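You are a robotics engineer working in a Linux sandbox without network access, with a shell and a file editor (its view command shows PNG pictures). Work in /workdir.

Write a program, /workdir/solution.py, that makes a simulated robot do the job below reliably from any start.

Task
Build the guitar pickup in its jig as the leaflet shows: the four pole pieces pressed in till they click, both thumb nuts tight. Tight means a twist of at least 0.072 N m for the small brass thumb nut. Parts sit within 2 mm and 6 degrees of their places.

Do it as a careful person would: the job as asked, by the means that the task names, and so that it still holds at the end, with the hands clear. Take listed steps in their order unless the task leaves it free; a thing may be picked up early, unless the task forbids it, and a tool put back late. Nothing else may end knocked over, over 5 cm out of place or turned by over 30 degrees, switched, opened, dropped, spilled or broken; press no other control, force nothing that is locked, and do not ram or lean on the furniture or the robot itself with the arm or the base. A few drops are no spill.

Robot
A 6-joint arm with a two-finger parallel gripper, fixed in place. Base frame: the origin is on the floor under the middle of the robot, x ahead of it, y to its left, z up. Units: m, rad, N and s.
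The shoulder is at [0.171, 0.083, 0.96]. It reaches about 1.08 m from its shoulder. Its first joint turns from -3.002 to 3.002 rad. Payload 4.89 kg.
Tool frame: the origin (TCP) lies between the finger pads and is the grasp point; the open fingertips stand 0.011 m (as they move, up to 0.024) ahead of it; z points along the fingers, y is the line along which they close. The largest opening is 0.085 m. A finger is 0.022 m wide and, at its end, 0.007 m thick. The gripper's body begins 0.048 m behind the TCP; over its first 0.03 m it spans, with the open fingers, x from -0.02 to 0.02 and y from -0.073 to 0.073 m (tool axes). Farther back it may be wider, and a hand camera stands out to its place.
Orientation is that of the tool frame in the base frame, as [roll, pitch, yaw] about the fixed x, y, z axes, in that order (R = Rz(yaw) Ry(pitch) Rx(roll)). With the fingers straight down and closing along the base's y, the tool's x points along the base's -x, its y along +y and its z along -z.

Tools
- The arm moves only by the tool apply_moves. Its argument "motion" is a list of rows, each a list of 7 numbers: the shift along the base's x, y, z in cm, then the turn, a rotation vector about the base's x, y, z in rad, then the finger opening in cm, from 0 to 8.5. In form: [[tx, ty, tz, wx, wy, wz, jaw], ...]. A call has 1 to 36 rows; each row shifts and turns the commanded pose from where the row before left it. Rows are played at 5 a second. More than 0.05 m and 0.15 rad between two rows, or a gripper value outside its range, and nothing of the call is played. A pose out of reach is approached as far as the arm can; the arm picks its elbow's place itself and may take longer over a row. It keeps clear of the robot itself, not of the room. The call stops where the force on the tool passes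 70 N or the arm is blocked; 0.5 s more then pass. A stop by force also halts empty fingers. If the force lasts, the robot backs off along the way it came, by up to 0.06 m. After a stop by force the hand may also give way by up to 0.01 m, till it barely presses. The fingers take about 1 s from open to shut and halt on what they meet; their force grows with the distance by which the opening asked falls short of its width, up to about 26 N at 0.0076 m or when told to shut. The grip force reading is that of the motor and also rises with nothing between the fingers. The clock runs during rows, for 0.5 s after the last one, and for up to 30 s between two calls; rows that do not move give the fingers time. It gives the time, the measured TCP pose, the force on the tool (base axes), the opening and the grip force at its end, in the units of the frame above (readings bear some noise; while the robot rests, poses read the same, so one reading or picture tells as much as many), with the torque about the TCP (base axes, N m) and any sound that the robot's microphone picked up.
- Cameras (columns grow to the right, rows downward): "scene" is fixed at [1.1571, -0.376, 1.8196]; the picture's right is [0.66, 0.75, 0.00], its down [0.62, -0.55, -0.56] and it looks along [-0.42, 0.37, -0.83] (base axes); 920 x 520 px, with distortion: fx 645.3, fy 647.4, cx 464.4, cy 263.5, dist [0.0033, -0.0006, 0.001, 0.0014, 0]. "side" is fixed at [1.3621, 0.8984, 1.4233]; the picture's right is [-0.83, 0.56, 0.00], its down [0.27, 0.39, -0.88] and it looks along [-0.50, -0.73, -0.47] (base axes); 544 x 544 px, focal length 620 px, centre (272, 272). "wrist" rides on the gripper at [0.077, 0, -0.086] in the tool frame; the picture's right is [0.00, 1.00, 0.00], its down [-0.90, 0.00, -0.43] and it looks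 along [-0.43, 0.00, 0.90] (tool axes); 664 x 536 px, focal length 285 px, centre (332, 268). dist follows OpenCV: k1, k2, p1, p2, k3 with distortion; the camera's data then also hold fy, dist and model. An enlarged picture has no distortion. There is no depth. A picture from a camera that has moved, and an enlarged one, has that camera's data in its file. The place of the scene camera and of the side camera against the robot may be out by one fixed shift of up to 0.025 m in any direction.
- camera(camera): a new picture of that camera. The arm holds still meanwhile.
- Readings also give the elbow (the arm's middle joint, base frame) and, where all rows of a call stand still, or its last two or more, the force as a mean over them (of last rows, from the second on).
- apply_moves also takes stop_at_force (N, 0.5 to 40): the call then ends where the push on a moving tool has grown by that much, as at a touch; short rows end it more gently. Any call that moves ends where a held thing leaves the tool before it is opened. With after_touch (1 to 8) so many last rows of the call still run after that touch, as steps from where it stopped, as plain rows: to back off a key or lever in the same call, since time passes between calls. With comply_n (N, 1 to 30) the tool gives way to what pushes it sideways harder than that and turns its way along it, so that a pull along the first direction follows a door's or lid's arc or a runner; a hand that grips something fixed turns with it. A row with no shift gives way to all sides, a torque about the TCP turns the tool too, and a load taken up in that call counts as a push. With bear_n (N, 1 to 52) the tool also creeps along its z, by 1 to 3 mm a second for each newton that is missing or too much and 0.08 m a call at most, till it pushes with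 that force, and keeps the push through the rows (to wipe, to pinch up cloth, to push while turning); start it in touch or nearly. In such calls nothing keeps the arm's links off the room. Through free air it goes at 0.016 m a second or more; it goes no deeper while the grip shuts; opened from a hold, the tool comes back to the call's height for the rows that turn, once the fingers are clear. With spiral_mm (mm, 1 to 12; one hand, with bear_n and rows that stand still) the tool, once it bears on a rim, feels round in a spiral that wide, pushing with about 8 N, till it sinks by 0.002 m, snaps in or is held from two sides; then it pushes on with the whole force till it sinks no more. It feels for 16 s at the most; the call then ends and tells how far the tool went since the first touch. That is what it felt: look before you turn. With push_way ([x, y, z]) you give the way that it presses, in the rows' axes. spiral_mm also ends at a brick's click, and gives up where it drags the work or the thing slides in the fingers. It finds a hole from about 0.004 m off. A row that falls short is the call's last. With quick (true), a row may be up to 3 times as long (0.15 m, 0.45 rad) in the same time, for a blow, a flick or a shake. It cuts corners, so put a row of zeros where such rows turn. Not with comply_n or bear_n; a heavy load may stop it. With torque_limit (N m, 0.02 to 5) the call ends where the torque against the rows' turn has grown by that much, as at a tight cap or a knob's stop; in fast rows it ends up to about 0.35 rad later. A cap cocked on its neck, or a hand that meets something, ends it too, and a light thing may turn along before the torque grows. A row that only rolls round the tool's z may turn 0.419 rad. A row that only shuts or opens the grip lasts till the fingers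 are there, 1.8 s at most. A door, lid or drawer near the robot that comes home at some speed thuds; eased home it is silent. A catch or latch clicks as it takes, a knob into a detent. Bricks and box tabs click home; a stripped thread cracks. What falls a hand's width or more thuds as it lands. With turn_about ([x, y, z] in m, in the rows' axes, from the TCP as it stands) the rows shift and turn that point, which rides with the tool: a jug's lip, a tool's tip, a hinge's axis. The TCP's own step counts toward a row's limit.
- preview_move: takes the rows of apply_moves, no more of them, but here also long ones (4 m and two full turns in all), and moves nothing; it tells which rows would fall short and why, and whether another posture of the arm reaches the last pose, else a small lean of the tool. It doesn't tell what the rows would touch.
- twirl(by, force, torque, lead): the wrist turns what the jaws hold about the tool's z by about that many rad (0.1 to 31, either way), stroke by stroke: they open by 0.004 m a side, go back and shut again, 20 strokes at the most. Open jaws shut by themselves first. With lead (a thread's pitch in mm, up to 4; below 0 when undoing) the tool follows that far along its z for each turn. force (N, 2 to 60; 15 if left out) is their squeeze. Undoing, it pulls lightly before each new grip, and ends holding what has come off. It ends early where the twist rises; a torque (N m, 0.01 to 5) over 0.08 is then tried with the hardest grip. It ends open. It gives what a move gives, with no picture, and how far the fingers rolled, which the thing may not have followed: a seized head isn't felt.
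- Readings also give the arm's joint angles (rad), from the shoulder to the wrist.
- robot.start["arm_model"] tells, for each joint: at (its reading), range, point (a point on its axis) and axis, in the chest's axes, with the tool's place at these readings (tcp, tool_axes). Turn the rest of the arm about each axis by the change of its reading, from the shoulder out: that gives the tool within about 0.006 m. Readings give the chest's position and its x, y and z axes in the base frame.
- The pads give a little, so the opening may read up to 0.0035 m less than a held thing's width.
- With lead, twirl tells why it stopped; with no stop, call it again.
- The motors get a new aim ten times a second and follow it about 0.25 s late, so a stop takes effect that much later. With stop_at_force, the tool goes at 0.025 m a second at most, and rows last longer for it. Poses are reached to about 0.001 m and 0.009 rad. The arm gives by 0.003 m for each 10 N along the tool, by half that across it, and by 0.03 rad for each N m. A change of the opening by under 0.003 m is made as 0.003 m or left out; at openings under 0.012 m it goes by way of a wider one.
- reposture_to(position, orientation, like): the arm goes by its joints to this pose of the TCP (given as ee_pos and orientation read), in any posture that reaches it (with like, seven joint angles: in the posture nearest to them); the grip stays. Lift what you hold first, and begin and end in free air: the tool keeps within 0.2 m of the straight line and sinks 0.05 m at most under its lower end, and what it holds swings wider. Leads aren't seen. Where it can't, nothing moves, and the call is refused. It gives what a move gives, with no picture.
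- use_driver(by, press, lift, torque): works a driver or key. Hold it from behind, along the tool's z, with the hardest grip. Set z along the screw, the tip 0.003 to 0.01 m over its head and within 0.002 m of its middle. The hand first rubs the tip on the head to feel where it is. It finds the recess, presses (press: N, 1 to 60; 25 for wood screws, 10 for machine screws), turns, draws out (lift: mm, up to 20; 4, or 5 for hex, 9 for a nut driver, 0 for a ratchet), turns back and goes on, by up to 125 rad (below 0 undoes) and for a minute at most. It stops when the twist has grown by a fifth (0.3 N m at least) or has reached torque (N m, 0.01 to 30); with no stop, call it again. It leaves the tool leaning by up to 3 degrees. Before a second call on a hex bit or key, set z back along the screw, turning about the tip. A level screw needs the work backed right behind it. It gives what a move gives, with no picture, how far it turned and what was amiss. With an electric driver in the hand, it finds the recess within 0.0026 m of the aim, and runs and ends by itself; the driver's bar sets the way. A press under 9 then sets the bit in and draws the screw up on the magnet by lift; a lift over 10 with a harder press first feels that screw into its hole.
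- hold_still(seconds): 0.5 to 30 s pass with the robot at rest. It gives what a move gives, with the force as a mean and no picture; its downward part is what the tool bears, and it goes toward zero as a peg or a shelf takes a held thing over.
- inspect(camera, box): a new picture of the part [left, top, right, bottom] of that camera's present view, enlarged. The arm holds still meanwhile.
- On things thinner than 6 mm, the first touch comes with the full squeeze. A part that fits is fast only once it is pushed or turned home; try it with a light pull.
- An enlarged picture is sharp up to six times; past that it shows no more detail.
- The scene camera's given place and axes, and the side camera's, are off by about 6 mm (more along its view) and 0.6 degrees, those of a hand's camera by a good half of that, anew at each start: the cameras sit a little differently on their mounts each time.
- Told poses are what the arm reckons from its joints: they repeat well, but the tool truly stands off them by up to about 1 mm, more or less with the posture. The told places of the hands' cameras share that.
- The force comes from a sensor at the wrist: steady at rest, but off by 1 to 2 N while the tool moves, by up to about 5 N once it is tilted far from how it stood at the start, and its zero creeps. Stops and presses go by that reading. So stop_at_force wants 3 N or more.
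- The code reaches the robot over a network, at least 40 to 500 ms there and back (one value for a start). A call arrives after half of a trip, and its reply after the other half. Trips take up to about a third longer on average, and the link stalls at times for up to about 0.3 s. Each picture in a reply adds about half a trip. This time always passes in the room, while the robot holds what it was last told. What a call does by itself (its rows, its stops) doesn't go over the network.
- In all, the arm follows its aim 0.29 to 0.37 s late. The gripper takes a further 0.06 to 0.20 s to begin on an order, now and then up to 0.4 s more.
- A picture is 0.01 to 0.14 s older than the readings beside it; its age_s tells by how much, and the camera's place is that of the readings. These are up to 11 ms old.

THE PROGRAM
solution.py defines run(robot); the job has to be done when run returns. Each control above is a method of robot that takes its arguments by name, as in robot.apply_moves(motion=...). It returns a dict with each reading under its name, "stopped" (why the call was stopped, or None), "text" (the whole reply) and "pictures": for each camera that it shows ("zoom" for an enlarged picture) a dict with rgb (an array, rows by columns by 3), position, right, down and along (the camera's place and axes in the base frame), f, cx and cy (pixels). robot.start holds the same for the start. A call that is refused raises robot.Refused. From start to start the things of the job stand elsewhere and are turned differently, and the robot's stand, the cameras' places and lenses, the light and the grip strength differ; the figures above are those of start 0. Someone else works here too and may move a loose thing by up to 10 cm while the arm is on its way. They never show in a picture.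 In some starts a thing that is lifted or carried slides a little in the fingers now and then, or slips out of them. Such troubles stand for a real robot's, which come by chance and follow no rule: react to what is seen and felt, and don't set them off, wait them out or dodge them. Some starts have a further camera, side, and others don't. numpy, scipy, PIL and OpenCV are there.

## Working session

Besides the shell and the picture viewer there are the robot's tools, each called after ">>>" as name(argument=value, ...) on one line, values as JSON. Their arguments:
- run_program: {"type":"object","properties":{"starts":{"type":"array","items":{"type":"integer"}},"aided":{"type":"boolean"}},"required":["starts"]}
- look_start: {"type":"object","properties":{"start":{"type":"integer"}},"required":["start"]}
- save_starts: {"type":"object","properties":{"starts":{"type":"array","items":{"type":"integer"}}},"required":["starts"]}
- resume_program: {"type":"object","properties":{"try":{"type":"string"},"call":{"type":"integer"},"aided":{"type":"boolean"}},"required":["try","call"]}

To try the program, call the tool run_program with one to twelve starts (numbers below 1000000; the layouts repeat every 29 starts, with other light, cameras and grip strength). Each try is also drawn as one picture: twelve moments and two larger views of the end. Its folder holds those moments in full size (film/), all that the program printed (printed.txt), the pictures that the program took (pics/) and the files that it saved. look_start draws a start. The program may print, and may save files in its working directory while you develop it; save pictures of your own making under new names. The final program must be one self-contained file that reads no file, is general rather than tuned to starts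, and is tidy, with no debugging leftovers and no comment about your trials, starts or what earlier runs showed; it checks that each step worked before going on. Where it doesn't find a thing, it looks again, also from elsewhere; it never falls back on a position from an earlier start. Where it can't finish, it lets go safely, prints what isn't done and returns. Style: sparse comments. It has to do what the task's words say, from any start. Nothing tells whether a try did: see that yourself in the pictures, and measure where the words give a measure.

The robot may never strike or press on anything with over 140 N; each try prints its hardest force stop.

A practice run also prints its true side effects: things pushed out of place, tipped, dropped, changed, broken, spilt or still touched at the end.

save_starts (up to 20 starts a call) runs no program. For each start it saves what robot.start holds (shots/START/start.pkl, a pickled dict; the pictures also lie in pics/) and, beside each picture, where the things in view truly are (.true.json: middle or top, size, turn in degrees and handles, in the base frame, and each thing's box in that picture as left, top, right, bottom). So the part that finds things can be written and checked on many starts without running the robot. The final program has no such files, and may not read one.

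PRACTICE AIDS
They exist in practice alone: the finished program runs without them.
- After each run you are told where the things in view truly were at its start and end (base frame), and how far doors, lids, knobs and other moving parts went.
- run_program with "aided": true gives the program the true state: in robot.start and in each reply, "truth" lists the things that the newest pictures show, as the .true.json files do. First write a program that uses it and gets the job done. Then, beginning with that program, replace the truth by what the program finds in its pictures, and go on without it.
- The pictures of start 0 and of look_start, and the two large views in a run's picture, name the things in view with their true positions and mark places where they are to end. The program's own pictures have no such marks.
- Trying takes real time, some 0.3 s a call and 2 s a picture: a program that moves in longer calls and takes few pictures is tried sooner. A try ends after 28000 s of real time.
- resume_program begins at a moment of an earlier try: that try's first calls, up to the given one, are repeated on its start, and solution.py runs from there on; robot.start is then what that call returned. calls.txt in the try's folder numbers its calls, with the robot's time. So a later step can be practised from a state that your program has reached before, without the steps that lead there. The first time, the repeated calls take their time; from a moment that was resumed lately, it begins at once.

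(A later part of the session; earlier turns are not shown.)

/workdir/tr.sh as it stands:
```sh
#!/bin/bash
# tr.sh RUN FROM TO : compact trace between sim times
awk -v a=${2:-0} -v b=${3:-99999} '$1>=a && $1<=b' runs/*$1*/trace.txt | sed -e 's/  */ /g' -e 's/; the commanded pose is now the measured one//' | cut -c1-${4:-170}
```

>>> run_program(starts=[104,93,126,103,100,96], aided=true)

```text
start 104: the program ran to its end; ended at 819 s after 399 calls; force stops 0; side effects: none; picture: runs/024_start104/film.png
truly, at the start (base frame, m): studded base plate middle [0.795, 0.245, 0.875], turned -15.0 degrees; copper coil middle [0.751, 0.019, 0.865], turned 82.0 degrees; red fibre plate middle [0.841, 0.052, 0.868], turned 108.0 degrees; cream pickup cover middle [0.666, 0.061, 0.871], turned 94.0 degrees; wooden mounting ring middle [0.663, -0.116, 0.87], turned -93.0 degrees; steel pole piece middle [0.7, 0.119, 0.877], turned -90.0 degrees; steel pole piece middle [0.7, 0.083, 0.877], turned -90.0 degrees; steel pole piece middle [0.7, 0.047, 0.877], turned -90.0 degrees; steel pole piece middle [0.7, 0.011, 0.877], turned -90.0 degrees; small brass thumb nut middle [0.833, -0.107, 0.867], turned 129.0 degrees; small brass thumb nut middle [0.785, -0.19, 0.867], turned 172.0 degrees
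truly, at the end (base frame, m): studded base plate middle [0.81, 0.065, 0.883], turned -90.0 degrees; copper coil middle [0.811, 0.065, 0.878], turned 90.0 degrees; red fibre plate middle [0.811, 0.066, 0.885], turned -90.0 degrees; cream pickup cover middle [0.81, 0.066, 0.884], turned 90.0 degrees; wooden mounting ring middle [0.81, 0.066, 0.887], turned -90.0 degrees; steel pole piece middle [0.81, 0.073, 0.882], turned -15.0 degrees; steel pole piece middle [0.81, 0.058, 0.882], turned -15.0 degrees; steel pole piece middle [0.81, 0.043, 0.882], turned -15.0 degrees; steel pole piece middle [0.81, 0.088, 0.882], turned -15.0 degrees; small brass thumb nut middle [0.811, 0.015, 0.897], turned -170.0 degrees; small brass thumb nut middle [0.81, 0.115, 0.897], turned -136.0 degrees; cross-head screwdriver middle [1.0, -0.027, 0.872], turned 10.0 degrees; outer bass tuning key middle [0.914, -0.234, 0.896], turned to -0.0 degrees (shut 0.0, open 360.0); outer bass string post middle [0.941, -0.226, 0.923], turned to -0.0 degrees (shut 0.0, open 360.0); outer treble string post middle [0.966, -0.219, 0.923], turned to 0.0 degrees (shut 0.0, open 360.0); inner bass tuning key middle [0.927, -0.282, 0.896], turned to -0.0 degrees (shut 0.0, open 360.0)
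truly, parts that move: outer bass string post turns from 0 (shut) to 360 (open) degrees: -0 at the start, -0 to -0 on the way, -0 at the end; outer bass tuning key turns from 0 (shut) to 360 (open) degrees: -0 at the start, -0 to -0 on the way, -0 at the end; inner bass string post turns from 0 (shut) to 360 (open) degrees: -0 at the start, -0 to -0 on the way, -0 at the end; inner bass tuning key turns from 0 (shut) to 360 (open) degrees: -0 at the start, -0 to -0 on the way, -0 at the end; outer treble string post turns from 0 (shut) to 360 (open) degrees: 0 at the start, 0 to 0 on the way, 0 at the end; outer treble tuning key turns from 0 (shut) to 360 (open) degrees: 0 at the start, 0 to 0 on the way, 0 at the end
815 The pickup is built.
cpu 53 views 101 calls 299

start 93: the program ran to its end; ended at 1037 s after 457 calls; force stops 0; side effects: none; picture: runs/024_start93/film.png
truly, at the start (base frame, m): studded base plate middle [0.76, 0.118, 0.883], turned 180.0 degrees; copper coil middle [0.797, 0.014, 0.865], turned -56.0 degrees; red fibre plate middle [0.874, 0.0, 0.874], turned 44.0 degrees; cream pickup cover middle [0.862, 0.137, 0.871], turned -92.0 degrees; wooden mounting ring middle [0.715, -0.213, 0.871], turned -93.0 degrees; steel pole piece middle [0.75, 0.019, 0.877], turned -90.0 degrees; steel pole piece middle [0.75, -0.017, 0.877], turned -90.0 degrees; steel pole piece middle [0.75, -0.053, 0.877], turned -90.0 degrees; steel pole piece middle [0.75, -0.089, 0.877], turned -90.0 degrees; small brass thumb nut middle [0.794, -0.107, 0.867], turned 81.0 degrees; small brass thumb nut middle [0.91, 0.085, 0.867], turned -147.0 degrees
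truly, at the end (base frame, m): studded base plate middle [0.86, -0.035, 0.883], turned 90.0 degrees; copper coil middle [0.86, -0.034, 0.878], turned 91.0 degrees; red fibre plate middle [0.86, -0.034, 0.885], turned 91.0 degrees; cream pickup cover middle [0.86, -0.034, 0.884], turned -90.0 degrees; wooden mounting ring middle [0.861, -0.034, 0.887], turned -90.0 degrees; steel pole piece middle [0.86, -0.027, 0.882], turned -15.0 degrees; steel pole piece middle [0.86, -0.042, 0.882], turned -15.0 degrees; steel pole piece middle [0.86, -0.057, 0.882], turned -14.0 degrees; steel pole piece middle [0.86, -0.012, 0.882], turned -14.0 degrees; small brass thumb nut middle [0.861, -0.085, 0.897], turned 140.0 degrees; small brass thumb nut middle [0.86, 0.015, 0.897], turned -100.0 degrees; cross-head screwdriver middle [1.05, -0.127, 0.872], turned 10.0 degrees; outer bass tuning key middle [0.964, -0.334, 0.896], turned to 0.0 degrees (shut 0.0, open 360.0); outer treble tuning key middle [1.043, -0.311, 0.896], turned to -0.0 degrees (shut 0.0, open 360.0); tin face plate middle [1.03, 0.14, 0.86], turned -88.0 degrees
truly, parts that move: outer bass tuning key turns from 0 (shut) to 360 (open) degrees: 0 at the start, 0 to 0 on the way, 0 at the end; inner bass tuning key turns from 0 (shut) to 360 (open) degrees: 0 at the start, 0 to 0 on the way, 0 at the end; outer bass string post turns from 0 (shut) to 360 (open) degrees: 0 at the start, 0 to 0 on the way, 0 at the end; outer treble string post turns from 0 (shut) to 360 (open) degrees: -0 at the start, -0 to -0 on the way, -0 at the end; inner bass string post turns from 0 (shut) to 360 (open) degrees: 0 at the start, 0 to 0 on the way, 0 at the end; outer treble tuning key turns from 0 (shut) to 360 (open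) degrees: -0 at the start, -0 to -0 on the way, -0 at the end; inner treble tuning key turns from 0 (shut) to 360 (open) degrees: -0 at the start, -0 to -0 on the way, -0 at the end
753 Trying again: the fingers missed the thumb nut
771 Trying again: the thumb nut is no longer where it was
1032 The pickup is built.
cpu 84 views 119 calls 339

start 126: the program ran to its end; ended at 878 s after 432 calls; force stops 0; side effects: none; picture: runs/024_start126/film.png
truly, at the start (base frame, m): studded base plate middle [0.814, 0.008, 0.887], turned -75.0 degrees; copper coil middle [0.744, 0.019, 0.865], turned 75.0 degrees; red fibre plate middle [0.756, 0.005, 0.869], turned -105.0 degrees; cream pickup cover middle [0.827, 0.172, 0.871], turned 168.0 degrees; wooden mounting ring middle [0.684, -0.136, 0.872], turned -97.0 degrees; steel pole piece middle [0.7, 0.069, 0.877], turned -90.0 degrees; steel pole piece middle [0.7, 0.033, 0.877], turned -90.0 degrees; steel pole piece middle [0.7, -0.003, 0.877], turned -90.0 degrees; steel pole piece middle [0.7, -0.039, 0.877], turned -90.0 degrees; small brass thumb nut middle [0.658, 0.046, 0.867], turned -97.0 degrees; small brass thumb nut middle [0.75, -0.077, 0.867], turned 97.0 degrees
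truly, at the end (base frame, m): studded base plate middle [0.81, 0.015, 0.883], turned -90.0 degrees; copper coil middle [0.811, 0.015, 0.878], turned -90.0 degrees; red fibre plate middle [0.811, 0.015, 0.885], turned -90.0 degrees; cream pickup cover middle [0.811, 0.014, 0.884], turned 90.0 degrees; wooden mounting ring middle [0.811, 0.015, 0.887], turned -90.0 degrees; steel pole piece middle [0.81, 0.022, 0.882], turned -15.0 degrees; steel pole piece middle [0.81, 0.037, 0.882], turned -14.0 degrees; small brass thumb nut middle [0.81, 0.065, 0.897], turned -45.0 degrees; small brass thumb nut middle [0.811, -0.035, 0.897], turned 156.0 degrees; cross-head screwdriver middle [1.0, -0.077, 0.872], turned 10.0 degrees; outer bass tuning key middle [0.914, -0.284, 0.896], turned to 0.0 degrees (shut 0.0, open 360.0); outer bass string post middle [0.941, -0.276, 0.923], turned to 0.0 degrees (shut 0.0, open 360.0); outer treble string post middle [0.966, -0.269, 0.923], turned to -0.0 degrees (shut 0.0, open 360.0); inner bass tuning key middle [0.927, -0.332, 0.896], turned to 0.0 degrees (shut 0.0, open 360.0); outer treble tuning key middle [0.993, -0.261, 0.896], turned to -0.0 degrees (shut 0.0, open 360.0); tin face plate middle [0.98, 0.19, 0.86], turned -88.0 degrees
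truly, parts that move: outer bass string post turns from 0 (shut) to 360 (open) degrees: 0 at the start, 0 to 0 on the way, 0 at the end; outer bass tuning key turns from 0 (shut) to 360 (open) degrees: 0 at the start, 0 to 0 on the way, 0 at the end; outer treble string post turns from 0 (shut) to 360 (open) degrees: -0 at the start, -0 to -0 on the way, -0 at the end; inner bass tuning key turns from 0 (shut) to 360 (open) degrees: 0 at the start, 0 to 0 on the way, 0 at the end; outer treble tuning key turns from 0 (shut) to 360 (open) degrees: -0 at the start, -0 to -0 on the way, -0 at the end; inner bass string post turns from 0 (shut) to 360 (open) degrees: 0 at the start, 0 to 0 on the way, 0 at the end
261 Trying again: the fingers missed the coil
874 The pickup is built.
cpu 61 views 109 calls 324

start 103: the program ran to its end; ended at 1209 s after 599 calls; force stops 0; side effects: none; picture: runs/024_start103/film.png
truly, at the start (base frame, m): studded base plate middle [0.826, 0.241, 0.886], turned -149.0 degrees; copper coil middle [0.856, 0.248, 0.865], turned -92.0 degrees; red fibre plate middle [0.948, 0.049, 0.869], turned 65.0 degrees; cream pickup cover middle [0.952, 0.22, 0.871], turned 41.0 degrees; wooden mounting ring middle [0.796, -0.099, 0.868], turned -84.0 degrees; steel pole piece middle [0.8, 0.119, 0.877], turned -90.0 degrees; steel pole piece middle [0.8, 0.083, 0.877], turned -90.0 degrees; steel pole piece middle [0.8, 0.047, 0.877], turned -90.0 degrees; steel pole piece middle [0.8, 0.011, 0.877], turned -90.0 degrees; small brass thumb nut middle [0.844, 0.121, 0.867], turned 105.0 degrees; small brass thumb nut middle [0.906, -0.21, 0.867], turned -1.0 degrees
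truly, at the end (base frame, m): studded base plate middle [0.91, 0.065, 0.883], turned -89.0 degrees; copper coil middle [0.91, 0.065, 0.878], turned -89.0 degrees; red fibre plate middle [0.91, 0.065, 0.885], turned 91.0 degrees; cream pickup cover middle [0.91, 0.065, 0.884], turned 91.0 degrees; wooden mounting ring middle [0.91, 0.064, 0.887], turned -89.0 degrees; steel pole piece middle [0.91, 0.087, 0.882], turned -31.0 degrees; steel pole piece middle [0.91, 0.057, 0.882], turned -7.0 degrees; steel pole piece middle [0.91, 0.042, 0.882], turned -14.0 degrees; steel pole piece middle [0.91, 0.072, 0.882], turned -15.0 degrees; small brass thumb nut middle [0.911, 0.015, 0.897], turned 165.0 degrees; small brass thumb nut middle [0.909, 0.115, 0.897], turned 53.0 degrees; cross-head screwdriver middle [1.1, -0.027, 0.872], turned 10.0 degrees; outer bass tuning key middle [1.014, -0.234, 0.896], turned to 0.0 degrees (shut 0.0, open 360.0); outer bass string post middle [1.041, -0.226, 0.923], turned to 0.0 degrees (shut 0.0, open 360.0); outer treble string post middle [1.066, -0.219, 0.923], turned to -0.0 degrees (shut 0.0, open 360.0); inner bass tuning key middle [1.027, -0.282, 0.896], turned to 0.0 degrees (shut 0.0, open 360.0)
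truly, parts that move: outer bass tuning key turns from 0 (shut) to 360 (open) degrees: 0 at the start, 0 to 0 on the way, 0 at the end; outer bass string post turns from 0 (shut) to 360 (open) degrees: 0 at the start, 0 to 0 on the way, 0 at the end; outer treble string post turns from 0 (shut) to 360 (open) degrees: -0 at the start, -0 to -0 on the way, -0 at the end; inner bass string post turns from 0 (shut) to 360 (open) degrees: 0 at the start, 0 to 0 on the way, 0 at the end; inner bass tuning key turns from 0 (shut) to 360 (open) degrees: 0 at the start, 0 to 0 on the way, 0 at the end; outer treble tuning key turns from 0 (shut) to 360 (open) degrees: -0 at the start, -0 to -0 on the way, -0 at the end
203 Trying again: the part slipped out of the fingers
204 Trying again: the part slipped out of the fingers
264 Trying again: the part slipped out of the fingers
265 Trying again: the part slipped out of the fingers
439 Trying again: the pole piece did not go in
634 Trying again: the part slipped out of the fingers
1205 The pickup is built.
cpu 142 views 151 calls 449

start 100: the program ran to its end; ended at 875 s after 420 calls; force stops 0; side effects: none; picture: runs/024_start100/film.png
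truly, at the start (base frame, m): studded base plate middle [0.735, 0.276, 0.875], turned -49.0 degrees; copper coil middle [0.596, 0.173, 0.865], turned -81.0 degrees; red fibre plate middle [0.612, 0.185, 0.868], turned -76.0 degrees; cream pickup cover middle [0.706, 0.106, 0.871], turned 76.0 degrees; wooden mounting ring middle [0.653, -0.085, 0.87], turned -64.0 degrees; steel pole piece middle [0.65, 0.169, 0.877], turned -90.0 degrees; steel pole piece middle [0.65, 0.133, 0.877], turned -90.0 degrees; steel pole piece middle [0.65, 0.097, 0.877], turned -90.0 degrees; steel pole piece middle [0.65, 0.061, 0.877], turned -90.0 degrees; small brass thumb nut middle [0.809, -0.033, 0.867], turned 168.0 degrees; small brass thumb nut middle [0.594, 0.087, 0.867], turned 122.0 degrees
truly, at the end (base frame, m): studded base plate middle [0.76, 0.115, 0.883], turned -90.0 degrees; copper coil middle [0.761, 0.116, 0.878], turned -90.0 degrees; red fibre plate middle [0.761, 0.115, 0.885], turned -90.0 degrees; cream pickup cover middle [0.76, 0.116, 0.884], turned 91.0 degrees; wooden mounting ring middle [0.76, 0.116, 0.887], turned 90.0 degrees; steel pole piece middle [0.76, 0.123, 0.882], turned -14.0 degrees; steel pole piece middle [0.76, 0.108, 0.882], turned -14.0 degrees; steel pole piece middle [0.76, 0.093, 0.882], turned -15.0 degrees; steel pole piece middle [0.76, 0.138, 0.882], turned -15.0 degrees; small brass thumb nut middle [0.761, 0.065, 0.897], turned -130.0 degrees; small brass thumb nut middle [0.76, 0.165, 0.897], turned 167.0 degrees; cross-head screwdriver middle [0.95, 0.023, 0.872], turned 10.0 degrees; outer bass tuning key middle [0.864, -0.184, 0.896], turned to 0.0 degrees (shut 0.0, open 360.0); inner bass tuning key middle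 [0.877, -0.232, 0.896], turned to 0.0 degrees (shut 0.0, open 360.0); outer treble tuning key middle [0.943, -0.161, 0.896], turned to -0.0 degrees (shut 0.0, open 360.0); tin face plate middle [0.93, 0.29, 0.86], turned -88.0 degrees
truly, parts that move: outer bass tuning key turns from 0 (shut) to 360 (open) degrees: 0 at the start, 0 to 0 on the way, 0 at the end; inner bass tuning key turns from 0 (shut) to 360 (open) degrees: 0 at the start, 0 to 0 on the way, 0 at the end; outer treble tuning key turns from 0 (shut) to 360 (open) degrees: -0 at the start, -0 to -0 on the way, -0 at the end; inner treble tuning key turns from 0 (shut) to 360 (open) degrees: -0 at the start, -0 to -0 on the way, -0 at the end; outer bass string post turns from 0 (shut) to 360 (open) degrees: 0 at the start, 0 to 0 on the way, 0 at the end; inner bass string post turns from 0 (shut) to 360 (open) degrees: 0 at the start, 0 to 0 on the way, 0 at the end; outer treble string post turns from 0 (shut) to 360 (open) degrees: -0 at the start, -0 to -0 on the way, -0 at the end; inner treble string post turns from 0 (shut) to 360 (open) degrees: -0 at the start, -0 to -0 on the way, -0 at the end
872 The pickup is built.
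cpu 55 views 102 calls 319

start 96: the program ran to its end; ended at 903 s after 411 calls; force stops 0; side effects: none; picture: runs/024_start96/film.png
truly, at the start (base frame, m): studded base plate middle [0.967, -0.135, 0.875], turned 81.0 degrees; copper coil middle [0.85, 0.12, 0.865], turned -84.0 degrees; red fibre plate middle [0.886, 0.017, 0.873], turned 59.0 degrees; cream pickup cover middle [0.961, 0.133, 0.871], turned 162.0 degrees; wooden mounting ring middle [0.781, -0.216, 0.872], turned -90.0 degrees; steel pole piece middle [0.8, 0.019, 0.877], turned -90.0 degrees; steel pole piece middle [0.8, -0.017, 0.877], turned -90.0 degrees; steel pole piece middle [0.8, -0.053, 0.877], turned -90.0 degrees; steel pole piece middle [0.8, -0.089, 0.877], turned -90.0 degrees; small brass thumb nut middle [0.849, -0.079, 0.867], turned -75.0 degrees; small brass thumb nut middle [0.851, -0.121, 0.867], turned -58.0 degrees
truly, at the end (base frame, m): studded base plate middle [0.91, -0.035, 0.883], turned 90.0 degrees; copper coil middle [0.91, -0.035, 0.878], turned -89.0 degrees; red fibre plate middle [0.91, -0.035, 0.885], turned 91.0 degrees; cream pickup cover middle [0.91, -0.035, 0.884], turned 90.0 degrees; wooden mounting ring middle [0.91, -0.036, 0.887], turned -90.0 degrees; steel pole piece middle [0.91, -0.028, 0.882], turned -15.0 degrees; steel pole piece middle [0.91, -0.043, 0.882], turned -15.0 degrees; steel pole piece middle [0.91, -0.058, 0.882], turned -15.0 degrees; steel pole piece middle [0.91, -0.013, 0.882], turned -15.0 degrees; small brass thumb nut middle [0.911, -0.085, 0.897], turned -22.0 degrees; small brass thumb nut middle [0.91, 0.015, 0.897], turned -15.0 degrees; cross-head screwdriver middle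 [1.1, -0.127, 0.872], turned 10.0 degrees; outer bass tuning key middle [1.013, -0.334, 0.896], turned to -0.0 degrees (shut 0.0, open 360.0); outer bass string post middle [1.041, -0.326, 0.923], turned to -0.0 degrees (shut 0.0, open 360.0); outer treble string post middle [1.066, -0.319, 0.923], turned to 0.0 degrees (shut 0.0, open 360.0); inner bass tuning key middle [1.027, -0.382, 0.896], turned to -0.0 degrees (shut 0.0, open 360.0)
truly, parts that move: outer bass tuning key turns from 0 (shut) to 360 (open) degrees: -0 at the start, -0 to -0 on the way, -0 at the end; outer bass string post turns from 0 (shut) to 360 (open) degrees: -0 at the start, -0 to -0 on the way, -0 at the end; outer treble string post turns from 0 (shut) to 360 (open) degrees: 0 at the start, 0 to 0 on the way, 0 at the end; inner bass string post turns from 0 (shut) to 360 (open) degrees: -0 at the start, -0 to -0 on the way, -0 at the end; inner bass tuning key turns from 0 (shut) to 360 (open) degrees: -0 at the start, -0 to -0 on the way, -0 at the end; outer treble tuning key turns from 0 (shut) to 360 (open) degrees: 0 at the start, 0 to 0 on the way, 0 at the end
899 The pickup is built.
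cpu 51 views 100 calls 312
```

```bash
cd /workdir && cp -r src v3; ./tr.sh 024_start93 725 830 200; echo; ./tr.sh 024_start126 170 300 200
```

```text
 726.1 v89 > confirm nut(860.5 -85.0 894.6 y1.57 t0.00) (860.7 -85.1 890.5 y1.57 t0.00) -50
 732.6 v91 fit confirm nut (859.4 -85.4 890.7 y1.59 t0.06) d [-1.31 -0.27 0.21 -5.15 2.01 1.45] s [0.72 0.74]
 732.6 v91 fit confirm nut (859.4 -84.4 890.6 y1.62 t0.02) d [-1.07 0.65 -3.99 1.13 1.94 5.21] s [0.67 0.72]
 732.6 v91 fit confirm nut (859.4 -85.4 890.7 y1.59 t0.06) d [-1.31 -0.27 0.21 -5.25 1.95 1.42] s [0.72 0.74]
 732.6 v91 > install nut 50 False
 736.7 v93 fit stud_seat stud (860.7 15.0 890.5 y1.57 t0.00) d [-0.26 -0.08 -0. 0. 0. -0. ] s [0.3 0.37]
 736.7 v93 > take nut(909.5 84.8 860.5 y2.12 t0.00) (860.7 15.0 890.5 y1.57 t0.00)
 742.1 v95 near nut (910.2 84.9 860.5 y-0.41 t0.00) s0.77 c0.66
 742.1 v95 locate 1 nut(910.2 84.9 860.5 y-0.41 t0.00) TRUE [-0.2 0.1 -0.4] t0:0
 742.1 v95 > pick nut(910.2 84.9 860.5 y-0.41 t0.00) Grip(c0.0 [910.16 84.94 891.56] yaw0.38 lean0.00 shut14.7 wide21.7 spare5.6 bench0)
 746.1 v96 fit pick nut (910.3 84.9 860.5 y0.38 t0.00) d [ 0.1 -0. 0. -0. 0. 0. ] s [0.76]
 749.8 v96 feel 0 short 0.34 at [910.1 84.8 891.9] F [ 1.9 0.2 -0.1] ()
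 752.8 v96 #### Trying again: the fingers missed the thumb nut
 752.8 v96 > recover
 754.8 v96 > install nut 50 True
 761.8 v98 fit follow_base ring (860.1 -34.4 885.5 y1.57 t0.00) d [-0.77 0.46 -0.01 -0. -0. 0.27] s [0.66 0.63]
 765.5 v100 fit stud_seat stud (859.8 15.9 890.5 y1.57 t0.00) d [-0.22 0.37 0. -0. 0. 0. ] s [0.4 0.29]
 765.5 v100 > take nut(910.3 84.9 860.5 y0.38 t0.00) (859.8 15.9 890.5 y1.57 t0.00)
 770.9 v102 near nut (909.6 84.2 860.5 y0.25 t0.00) s0.07 c0.08
 770.9 v102 seek nut 1s (918.4 100.1 867.7 y-1.28 t1.57) s0.12 c0.10 | (888.9 99.7 867.6 y1.79 t1.57) s0.08 c0.18 | (928.5 97.4 867.7 y-1.82 t1.57) s0.14 c0.04
 770.9 v102 locate 0 nut(910.3 84.9 860.5 y0.38 t0.00) TRUE [-64.3 -17.9 -0.4] t0:0
 770.9 v102 #### Trying again: the thumb nut is no longer where it was
 770.9 v102 > recover
 774.8 v102 > install nut 50 True
 774.8 v102 > search_again nut (860.0 15.6 890.5 y1.57 t0.00)
 783.6 v106 seek nut 22s (845.8 67.4 860.5 y1.16 t0.00) s0.74 c0.84 | (854.7 63.9 860.5 y0.18 t0.00) s0.31 c0.33 | (1012.8 76.4 867.6 y0.05 t1.57) s0.34 c0.03
 783.6 v106 near nut (860.0 15.6 860.5 y1.57 t0.00) s-0.82 c0.00
 812.5 v108 near nut (845.8 67.4 860.5 y-1.58 t0.00) s0.76 c0.71
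 812.5 v108 seek nut 4s (845.9 67.4 860.5 y-2.39 t0.00) s0.76 c0.71 | (862.9 37.8 864.4 y3.03 t0.17) s0.32 c0.28 | (845.2 46.1 867.6 y3.03 t1.57) s0.29 c0.12
 812.5 v108 locate 1 nut(845.8 67.4 860.5 y-1.58 t0.00) TRUE [ 0.2 -0.4 -0.4] t0:0
 822.5 v110 fit follow_base ring (860.1 -34.3 885.5 y1.57 t0.00) d [ 0.02 0.1 -0.01 -0. -0. 0.06] s [0.77 0.69]
 826.3 v112 fit stud_seat stud (859.8 16.2 890.5 y1.57 t0.00) d [-0.18 0.56 0. -0. 0. 0. ] s [0.34 0.48]
 826.3 v112 > take nut(845.8 67.4 860.5 y-1.58 t0.00) (859.8 16.2 890.5 y1.57 t0.00)

 170.5 v34 settle [0.13 0.23 0.14 0.23]
 172.0 v34 feel 1 short 3.31 at [809.8 7.2 912.3] F [-0.3 0.3 0.8] (4,)
 172.0 v34 > press_home (809.9 7.1 869.7 y1.57 t0.00)
 174.2 v34 !! ['heard: snap'] stopped in row 8: the force on the tool changed by as much as was asked; the commanded pose now lies on the row's line, as far along as the tool got gap 5.8 [810.2 6.7 91
 174.2 v34 feel 1 short 10.60 at [810.2 6.7 910.9] F [-0.2 0.3 1.3] (15, 1.5)
 174.2 v34 > let_go
 180.8 v36 fit follow_base base (810.2 14.6 868.7 y1.57 t0.00) d [ 0.34 -0.05 -0. 0. 0. 0.09] s [0.7 0.69]
 180.8 v36 > install pole 7.50 False
 180.8 v36 > take pole(699.7 69.0 865.1 y1.57 t0.00) (810.2 22.1 869.7 y1.57 t0.00)
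 183.7 v38 fit locate pole (699.9 68.8 865.1 y1.57 t0.00) d [ 0.21 -0.23 -0. -0. 0. -0. ] s [0.78 0.83]
 183.7 v38 locate 1 pole(699.9 68.8 865.1 y1.57 t0.00) TRUE [ 0.1 0.2 -1.1] t0:0
 183.7 v38 > pick pole(699.9 68.8 865.1 y1.57 t0.00) Grip(c0.0 [699.95 68.79 906.03] yaw0.26 lean0.00 shut6.0 wide13.0 spare7.8 bench0)
 188.1 v39 fit pick pole (699.7 68.7 865.1 y-2.88 t0.00) d [-0.28 -0.08 -0. 0. -0. 0. ] s [0.77]
 191.2 v39 feel 0 short -0.13 at [699.4 68.6 905.9] F [-0.3 0.8 0.4] ()
 194.1 v40 fit check_held pole (699.7 68.8 879.2 y-2.88 t0.00) d [ 0.1 0.12 -0. -0.01 -0. 0. ] s [0.64]
 194.1 v40 check_held [-0.41 0.09 40.84] [-0. -0. -3.14] gap 5.8 TRUE [ 0.2 0.2 -1.2] t1:0
 194.1 v40 > lower_onto (810.2 22.1 869.7 y1.57 t0.00)
 199.2 v41 fit check_held pole (810.4 21.9 881.5 y-1.57 t0.00) d [-0.03 -0.09 0. -0. -0.01 -0. ] s [0.66]
 199.2 v41 check_held [-0.33 0.12 40.84] [0. 0. 3.14] gap 5.8 TRUE [-0.4 0. -0.5] t0:0
 200.5 v41 settle [0.14 0.1 0.14 0.1 ]
 202.1 v41 feel 1 short 3.12 at [810.6 21.9 912.1] F [-0.7 0.3 0.8] (4,)
 202.1 v41 > press_home (810.2 22.1 869.7 y1.57 t0.00)
 204.3 v41 !! ['heard: snap'] stopped in row 8: the force on the tool changed by as much as was asked; the commanded pose now lies on the row's line, as far along as the tool got gap 5.8 [810.5 21.8 9
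 204.3 v41 feel 1 short 11.10 at [810.5 21.8 911.2] F [-0.5 -0.1 1. ] (15, 1.5)
 204.3 v41 > let_go
 211.7 v43 fit follow_base base (810.5 14.7 868.6 y1.57 t0.00) d [ 0.28 0.18 -0. -0. 0. -0.12] s [0.72 0.69]
 211.7 v43 > install pole 22.50 False
 211.7 v43 > take pole(699.7 -39.0 865.1 y1.57 t0.00) (810.4 37.2 869.6 y1.57 t0.00)
 214.5 v45 fit locate pole (699.9 -38.8 865.1 y1.57 t0.00) d [ 0.19 0.15 -0. -0. 0. 0. ] s [0.77 0.82]
 214.5 v45 locate 1 pole(699.9 -38.8 865.1 y1.57 t0.00) TRUE [ 0.1 -0.2 -1.1] t0:0
 214.5 v45 > pick pole(699.9 -38.8 865.1 y1.57 t0.00) Grip(c0.0 [699.94 -38.83 906.03] yaw0.26 lean0.00 shut6.0 wide13.0 spare7.8 bench0)
 218.8 v46 fit pick pole (699.9 -38.9 865.1 y-2.88 t0.00) d [-0.03 -0.07 -0. 0. 0. -0. ] s [0.82]
 221.8 v46 feel 0 short -0.33 at [700.5 -38.9 905.7] F [-0.4 0. 0.1] ()
 224.7 v47 fit check_held pole (699.7 -38.8 879.5 y-2.88 t0.00) d [ 0.37 0.03 0. 0.01 0. -0. ] s [0.57]
 224.7 v47 check_held [ 0.37 -0.07 40.54] [ 0.01 -0. 3.14] gap 5.8 TRUE [ 0.3 -0.2 -0.5] t0:0
 224.7 v47 > lower_onto (810.4 37.2 869.6 y1.57 t0.00)
 230.5 v48 fit check_held pole (810.2 37.4 881.7 y-1.57 t0.00) d [ 0.07 0.02 -0. -0. 0.01 0. ] s [0.55]
 230.5 v48 check_held [ 0.35 -0.14 40.54] [ 0.01 -0. 3.14] gap 5.8 TRUE [-0.2 -0.4 -0.7] t0:0
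 235.7 v48 settle [0.25 0.12 0.26 0.12]
 237.3 v48 feel 1 short 2.91 at [810.5 37.6 911.6] F [-0.2 -0.1 0.9] (4,)
 237.3 v48 > press_home (810.4 37.2 869.6 y1.57 t0.00)
 239.5 v48 !! ['heard: snap'] stopped in row 8: the force on the tool changed by as much as was asked; the commanded pose now lies on the row's line, as far along as the tool got gap 5.8 [810.7 37.8 9
 239.5 v48 feel 1 short 11.30 at [810.7 37.8 910.9] F [-0.4 0.3 1.1] (15, 1.5)
 239.5 v48 > let_go
 246.9 v50 fit follow_base base (810.5 14.7 868.6 y1.57 t0.00) d [ 0.08 -0.02 -0. -0. 0. -0.09] s [0.73 0.69]
 246.9 v50 > install coil 0 False
 246.9 v50 > take coil(743.6 19.1 860.6 y1.31 t0.00) (810.5 14.7 873.6 y1.57 t0.00)
 249.9 v52 near coil (743.8 18.9 860.6 y1.31 t0.00) s0.67 c0.66
 249.9 v52 locate 1 coil(743.8 18.9 860.6 y1.31 t0.00) TRUE [ 0.2 0.1 -1.1] t0:0
 249.9 v52 > pick coil(743.8 18.9 860.6 y1.31 t0.00) Grip(c0.3 [743.78 18.91 887.5 ] yaw1.31 lean0.00 shut21.7 wide28.7 spare6.8 bench0)
 254.3 v53 fit pick coil (743.8 18.9 860.5 y1.31 t0.00) d [ 0.02 -0. -0.01 -0.07 0.03 -0.23] s [0.73]
 256.7 v53 feel 1 short 6.01 at [744.1 18.7 893.5] F [-0.9 0. 0.6] ()
 260.9 v53 #### Trying again: the fingers missed the coil
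 260.9 v53 > recover
 262.7 v53 > install coil 0 True
 267.7 v55 fit follow_base base (810.5 14.7 868.6 y1.57 t0.00) d [-0.06 -0.03 -0. -0. 0. -0.05] s [0.65 0.69]
 267.7 v55 > take coil(743.8 18.9 860.5 y1.31 t0.00) (810.5 14.7 873.6 y1.57 t0.00)
 270.6 v57 near coil (733.9 9.4 881.2 y1.35 t0.72) s0.22 c0.29
 270.6 v57 seek coil 4s (726.9 25.0 860.6 y1.39 t0.00) s0.82 c0.94 | (728.8 35.8 860.6 y1.39 t0.00) s0.54 c0.73 | (725.3 16.2 860.6 y1.39 t0.00) s0.57 c0.70
 270.6 v57 locate 1 coil(726.9 25.0 860.6 y1.39 t0.00) TRUE [ 0.1 0. -1.1] t0:0
 270.6 v57 > pick coil(726.9 25.0 860.6 y1.39 t0.00) Grip(c4.1 [733.79 23.75 880.46] yaw-0.18 lean0.00 shut68.6 wide74.2 spare6.8 bench0)
 281.4 v58 fit pick coil (726.9 25.2 860.6 y1.39 t0.00) d [ 0.01 0.19 -0. -0.02 -0.15 0.16] s [0.89]
 284.1 v58 feel 0 short -0.27 at [734.5 23.8 880.2] F [-0.7 0. 0.4] ()
 287.6 v59 fit check_held coil (727.4 25.1 873.5 y1.39 t0.02) d [ 0.51 -0.06 -0.33 -1.35 -1.47 0.08] s [0.91]
 287.6 v59 check_held [ 7.19 0.03 20.13] [-0.02 -0. 1.57] gap 68.8 TRUE [-0.3 -0.1 0. ] t0:1
 287.6 v59 > set_down
 294.7 v59 feel 1 short 8.81 at [754.3 13. 883.4] F [0.1 0.5 0.5] ()
```

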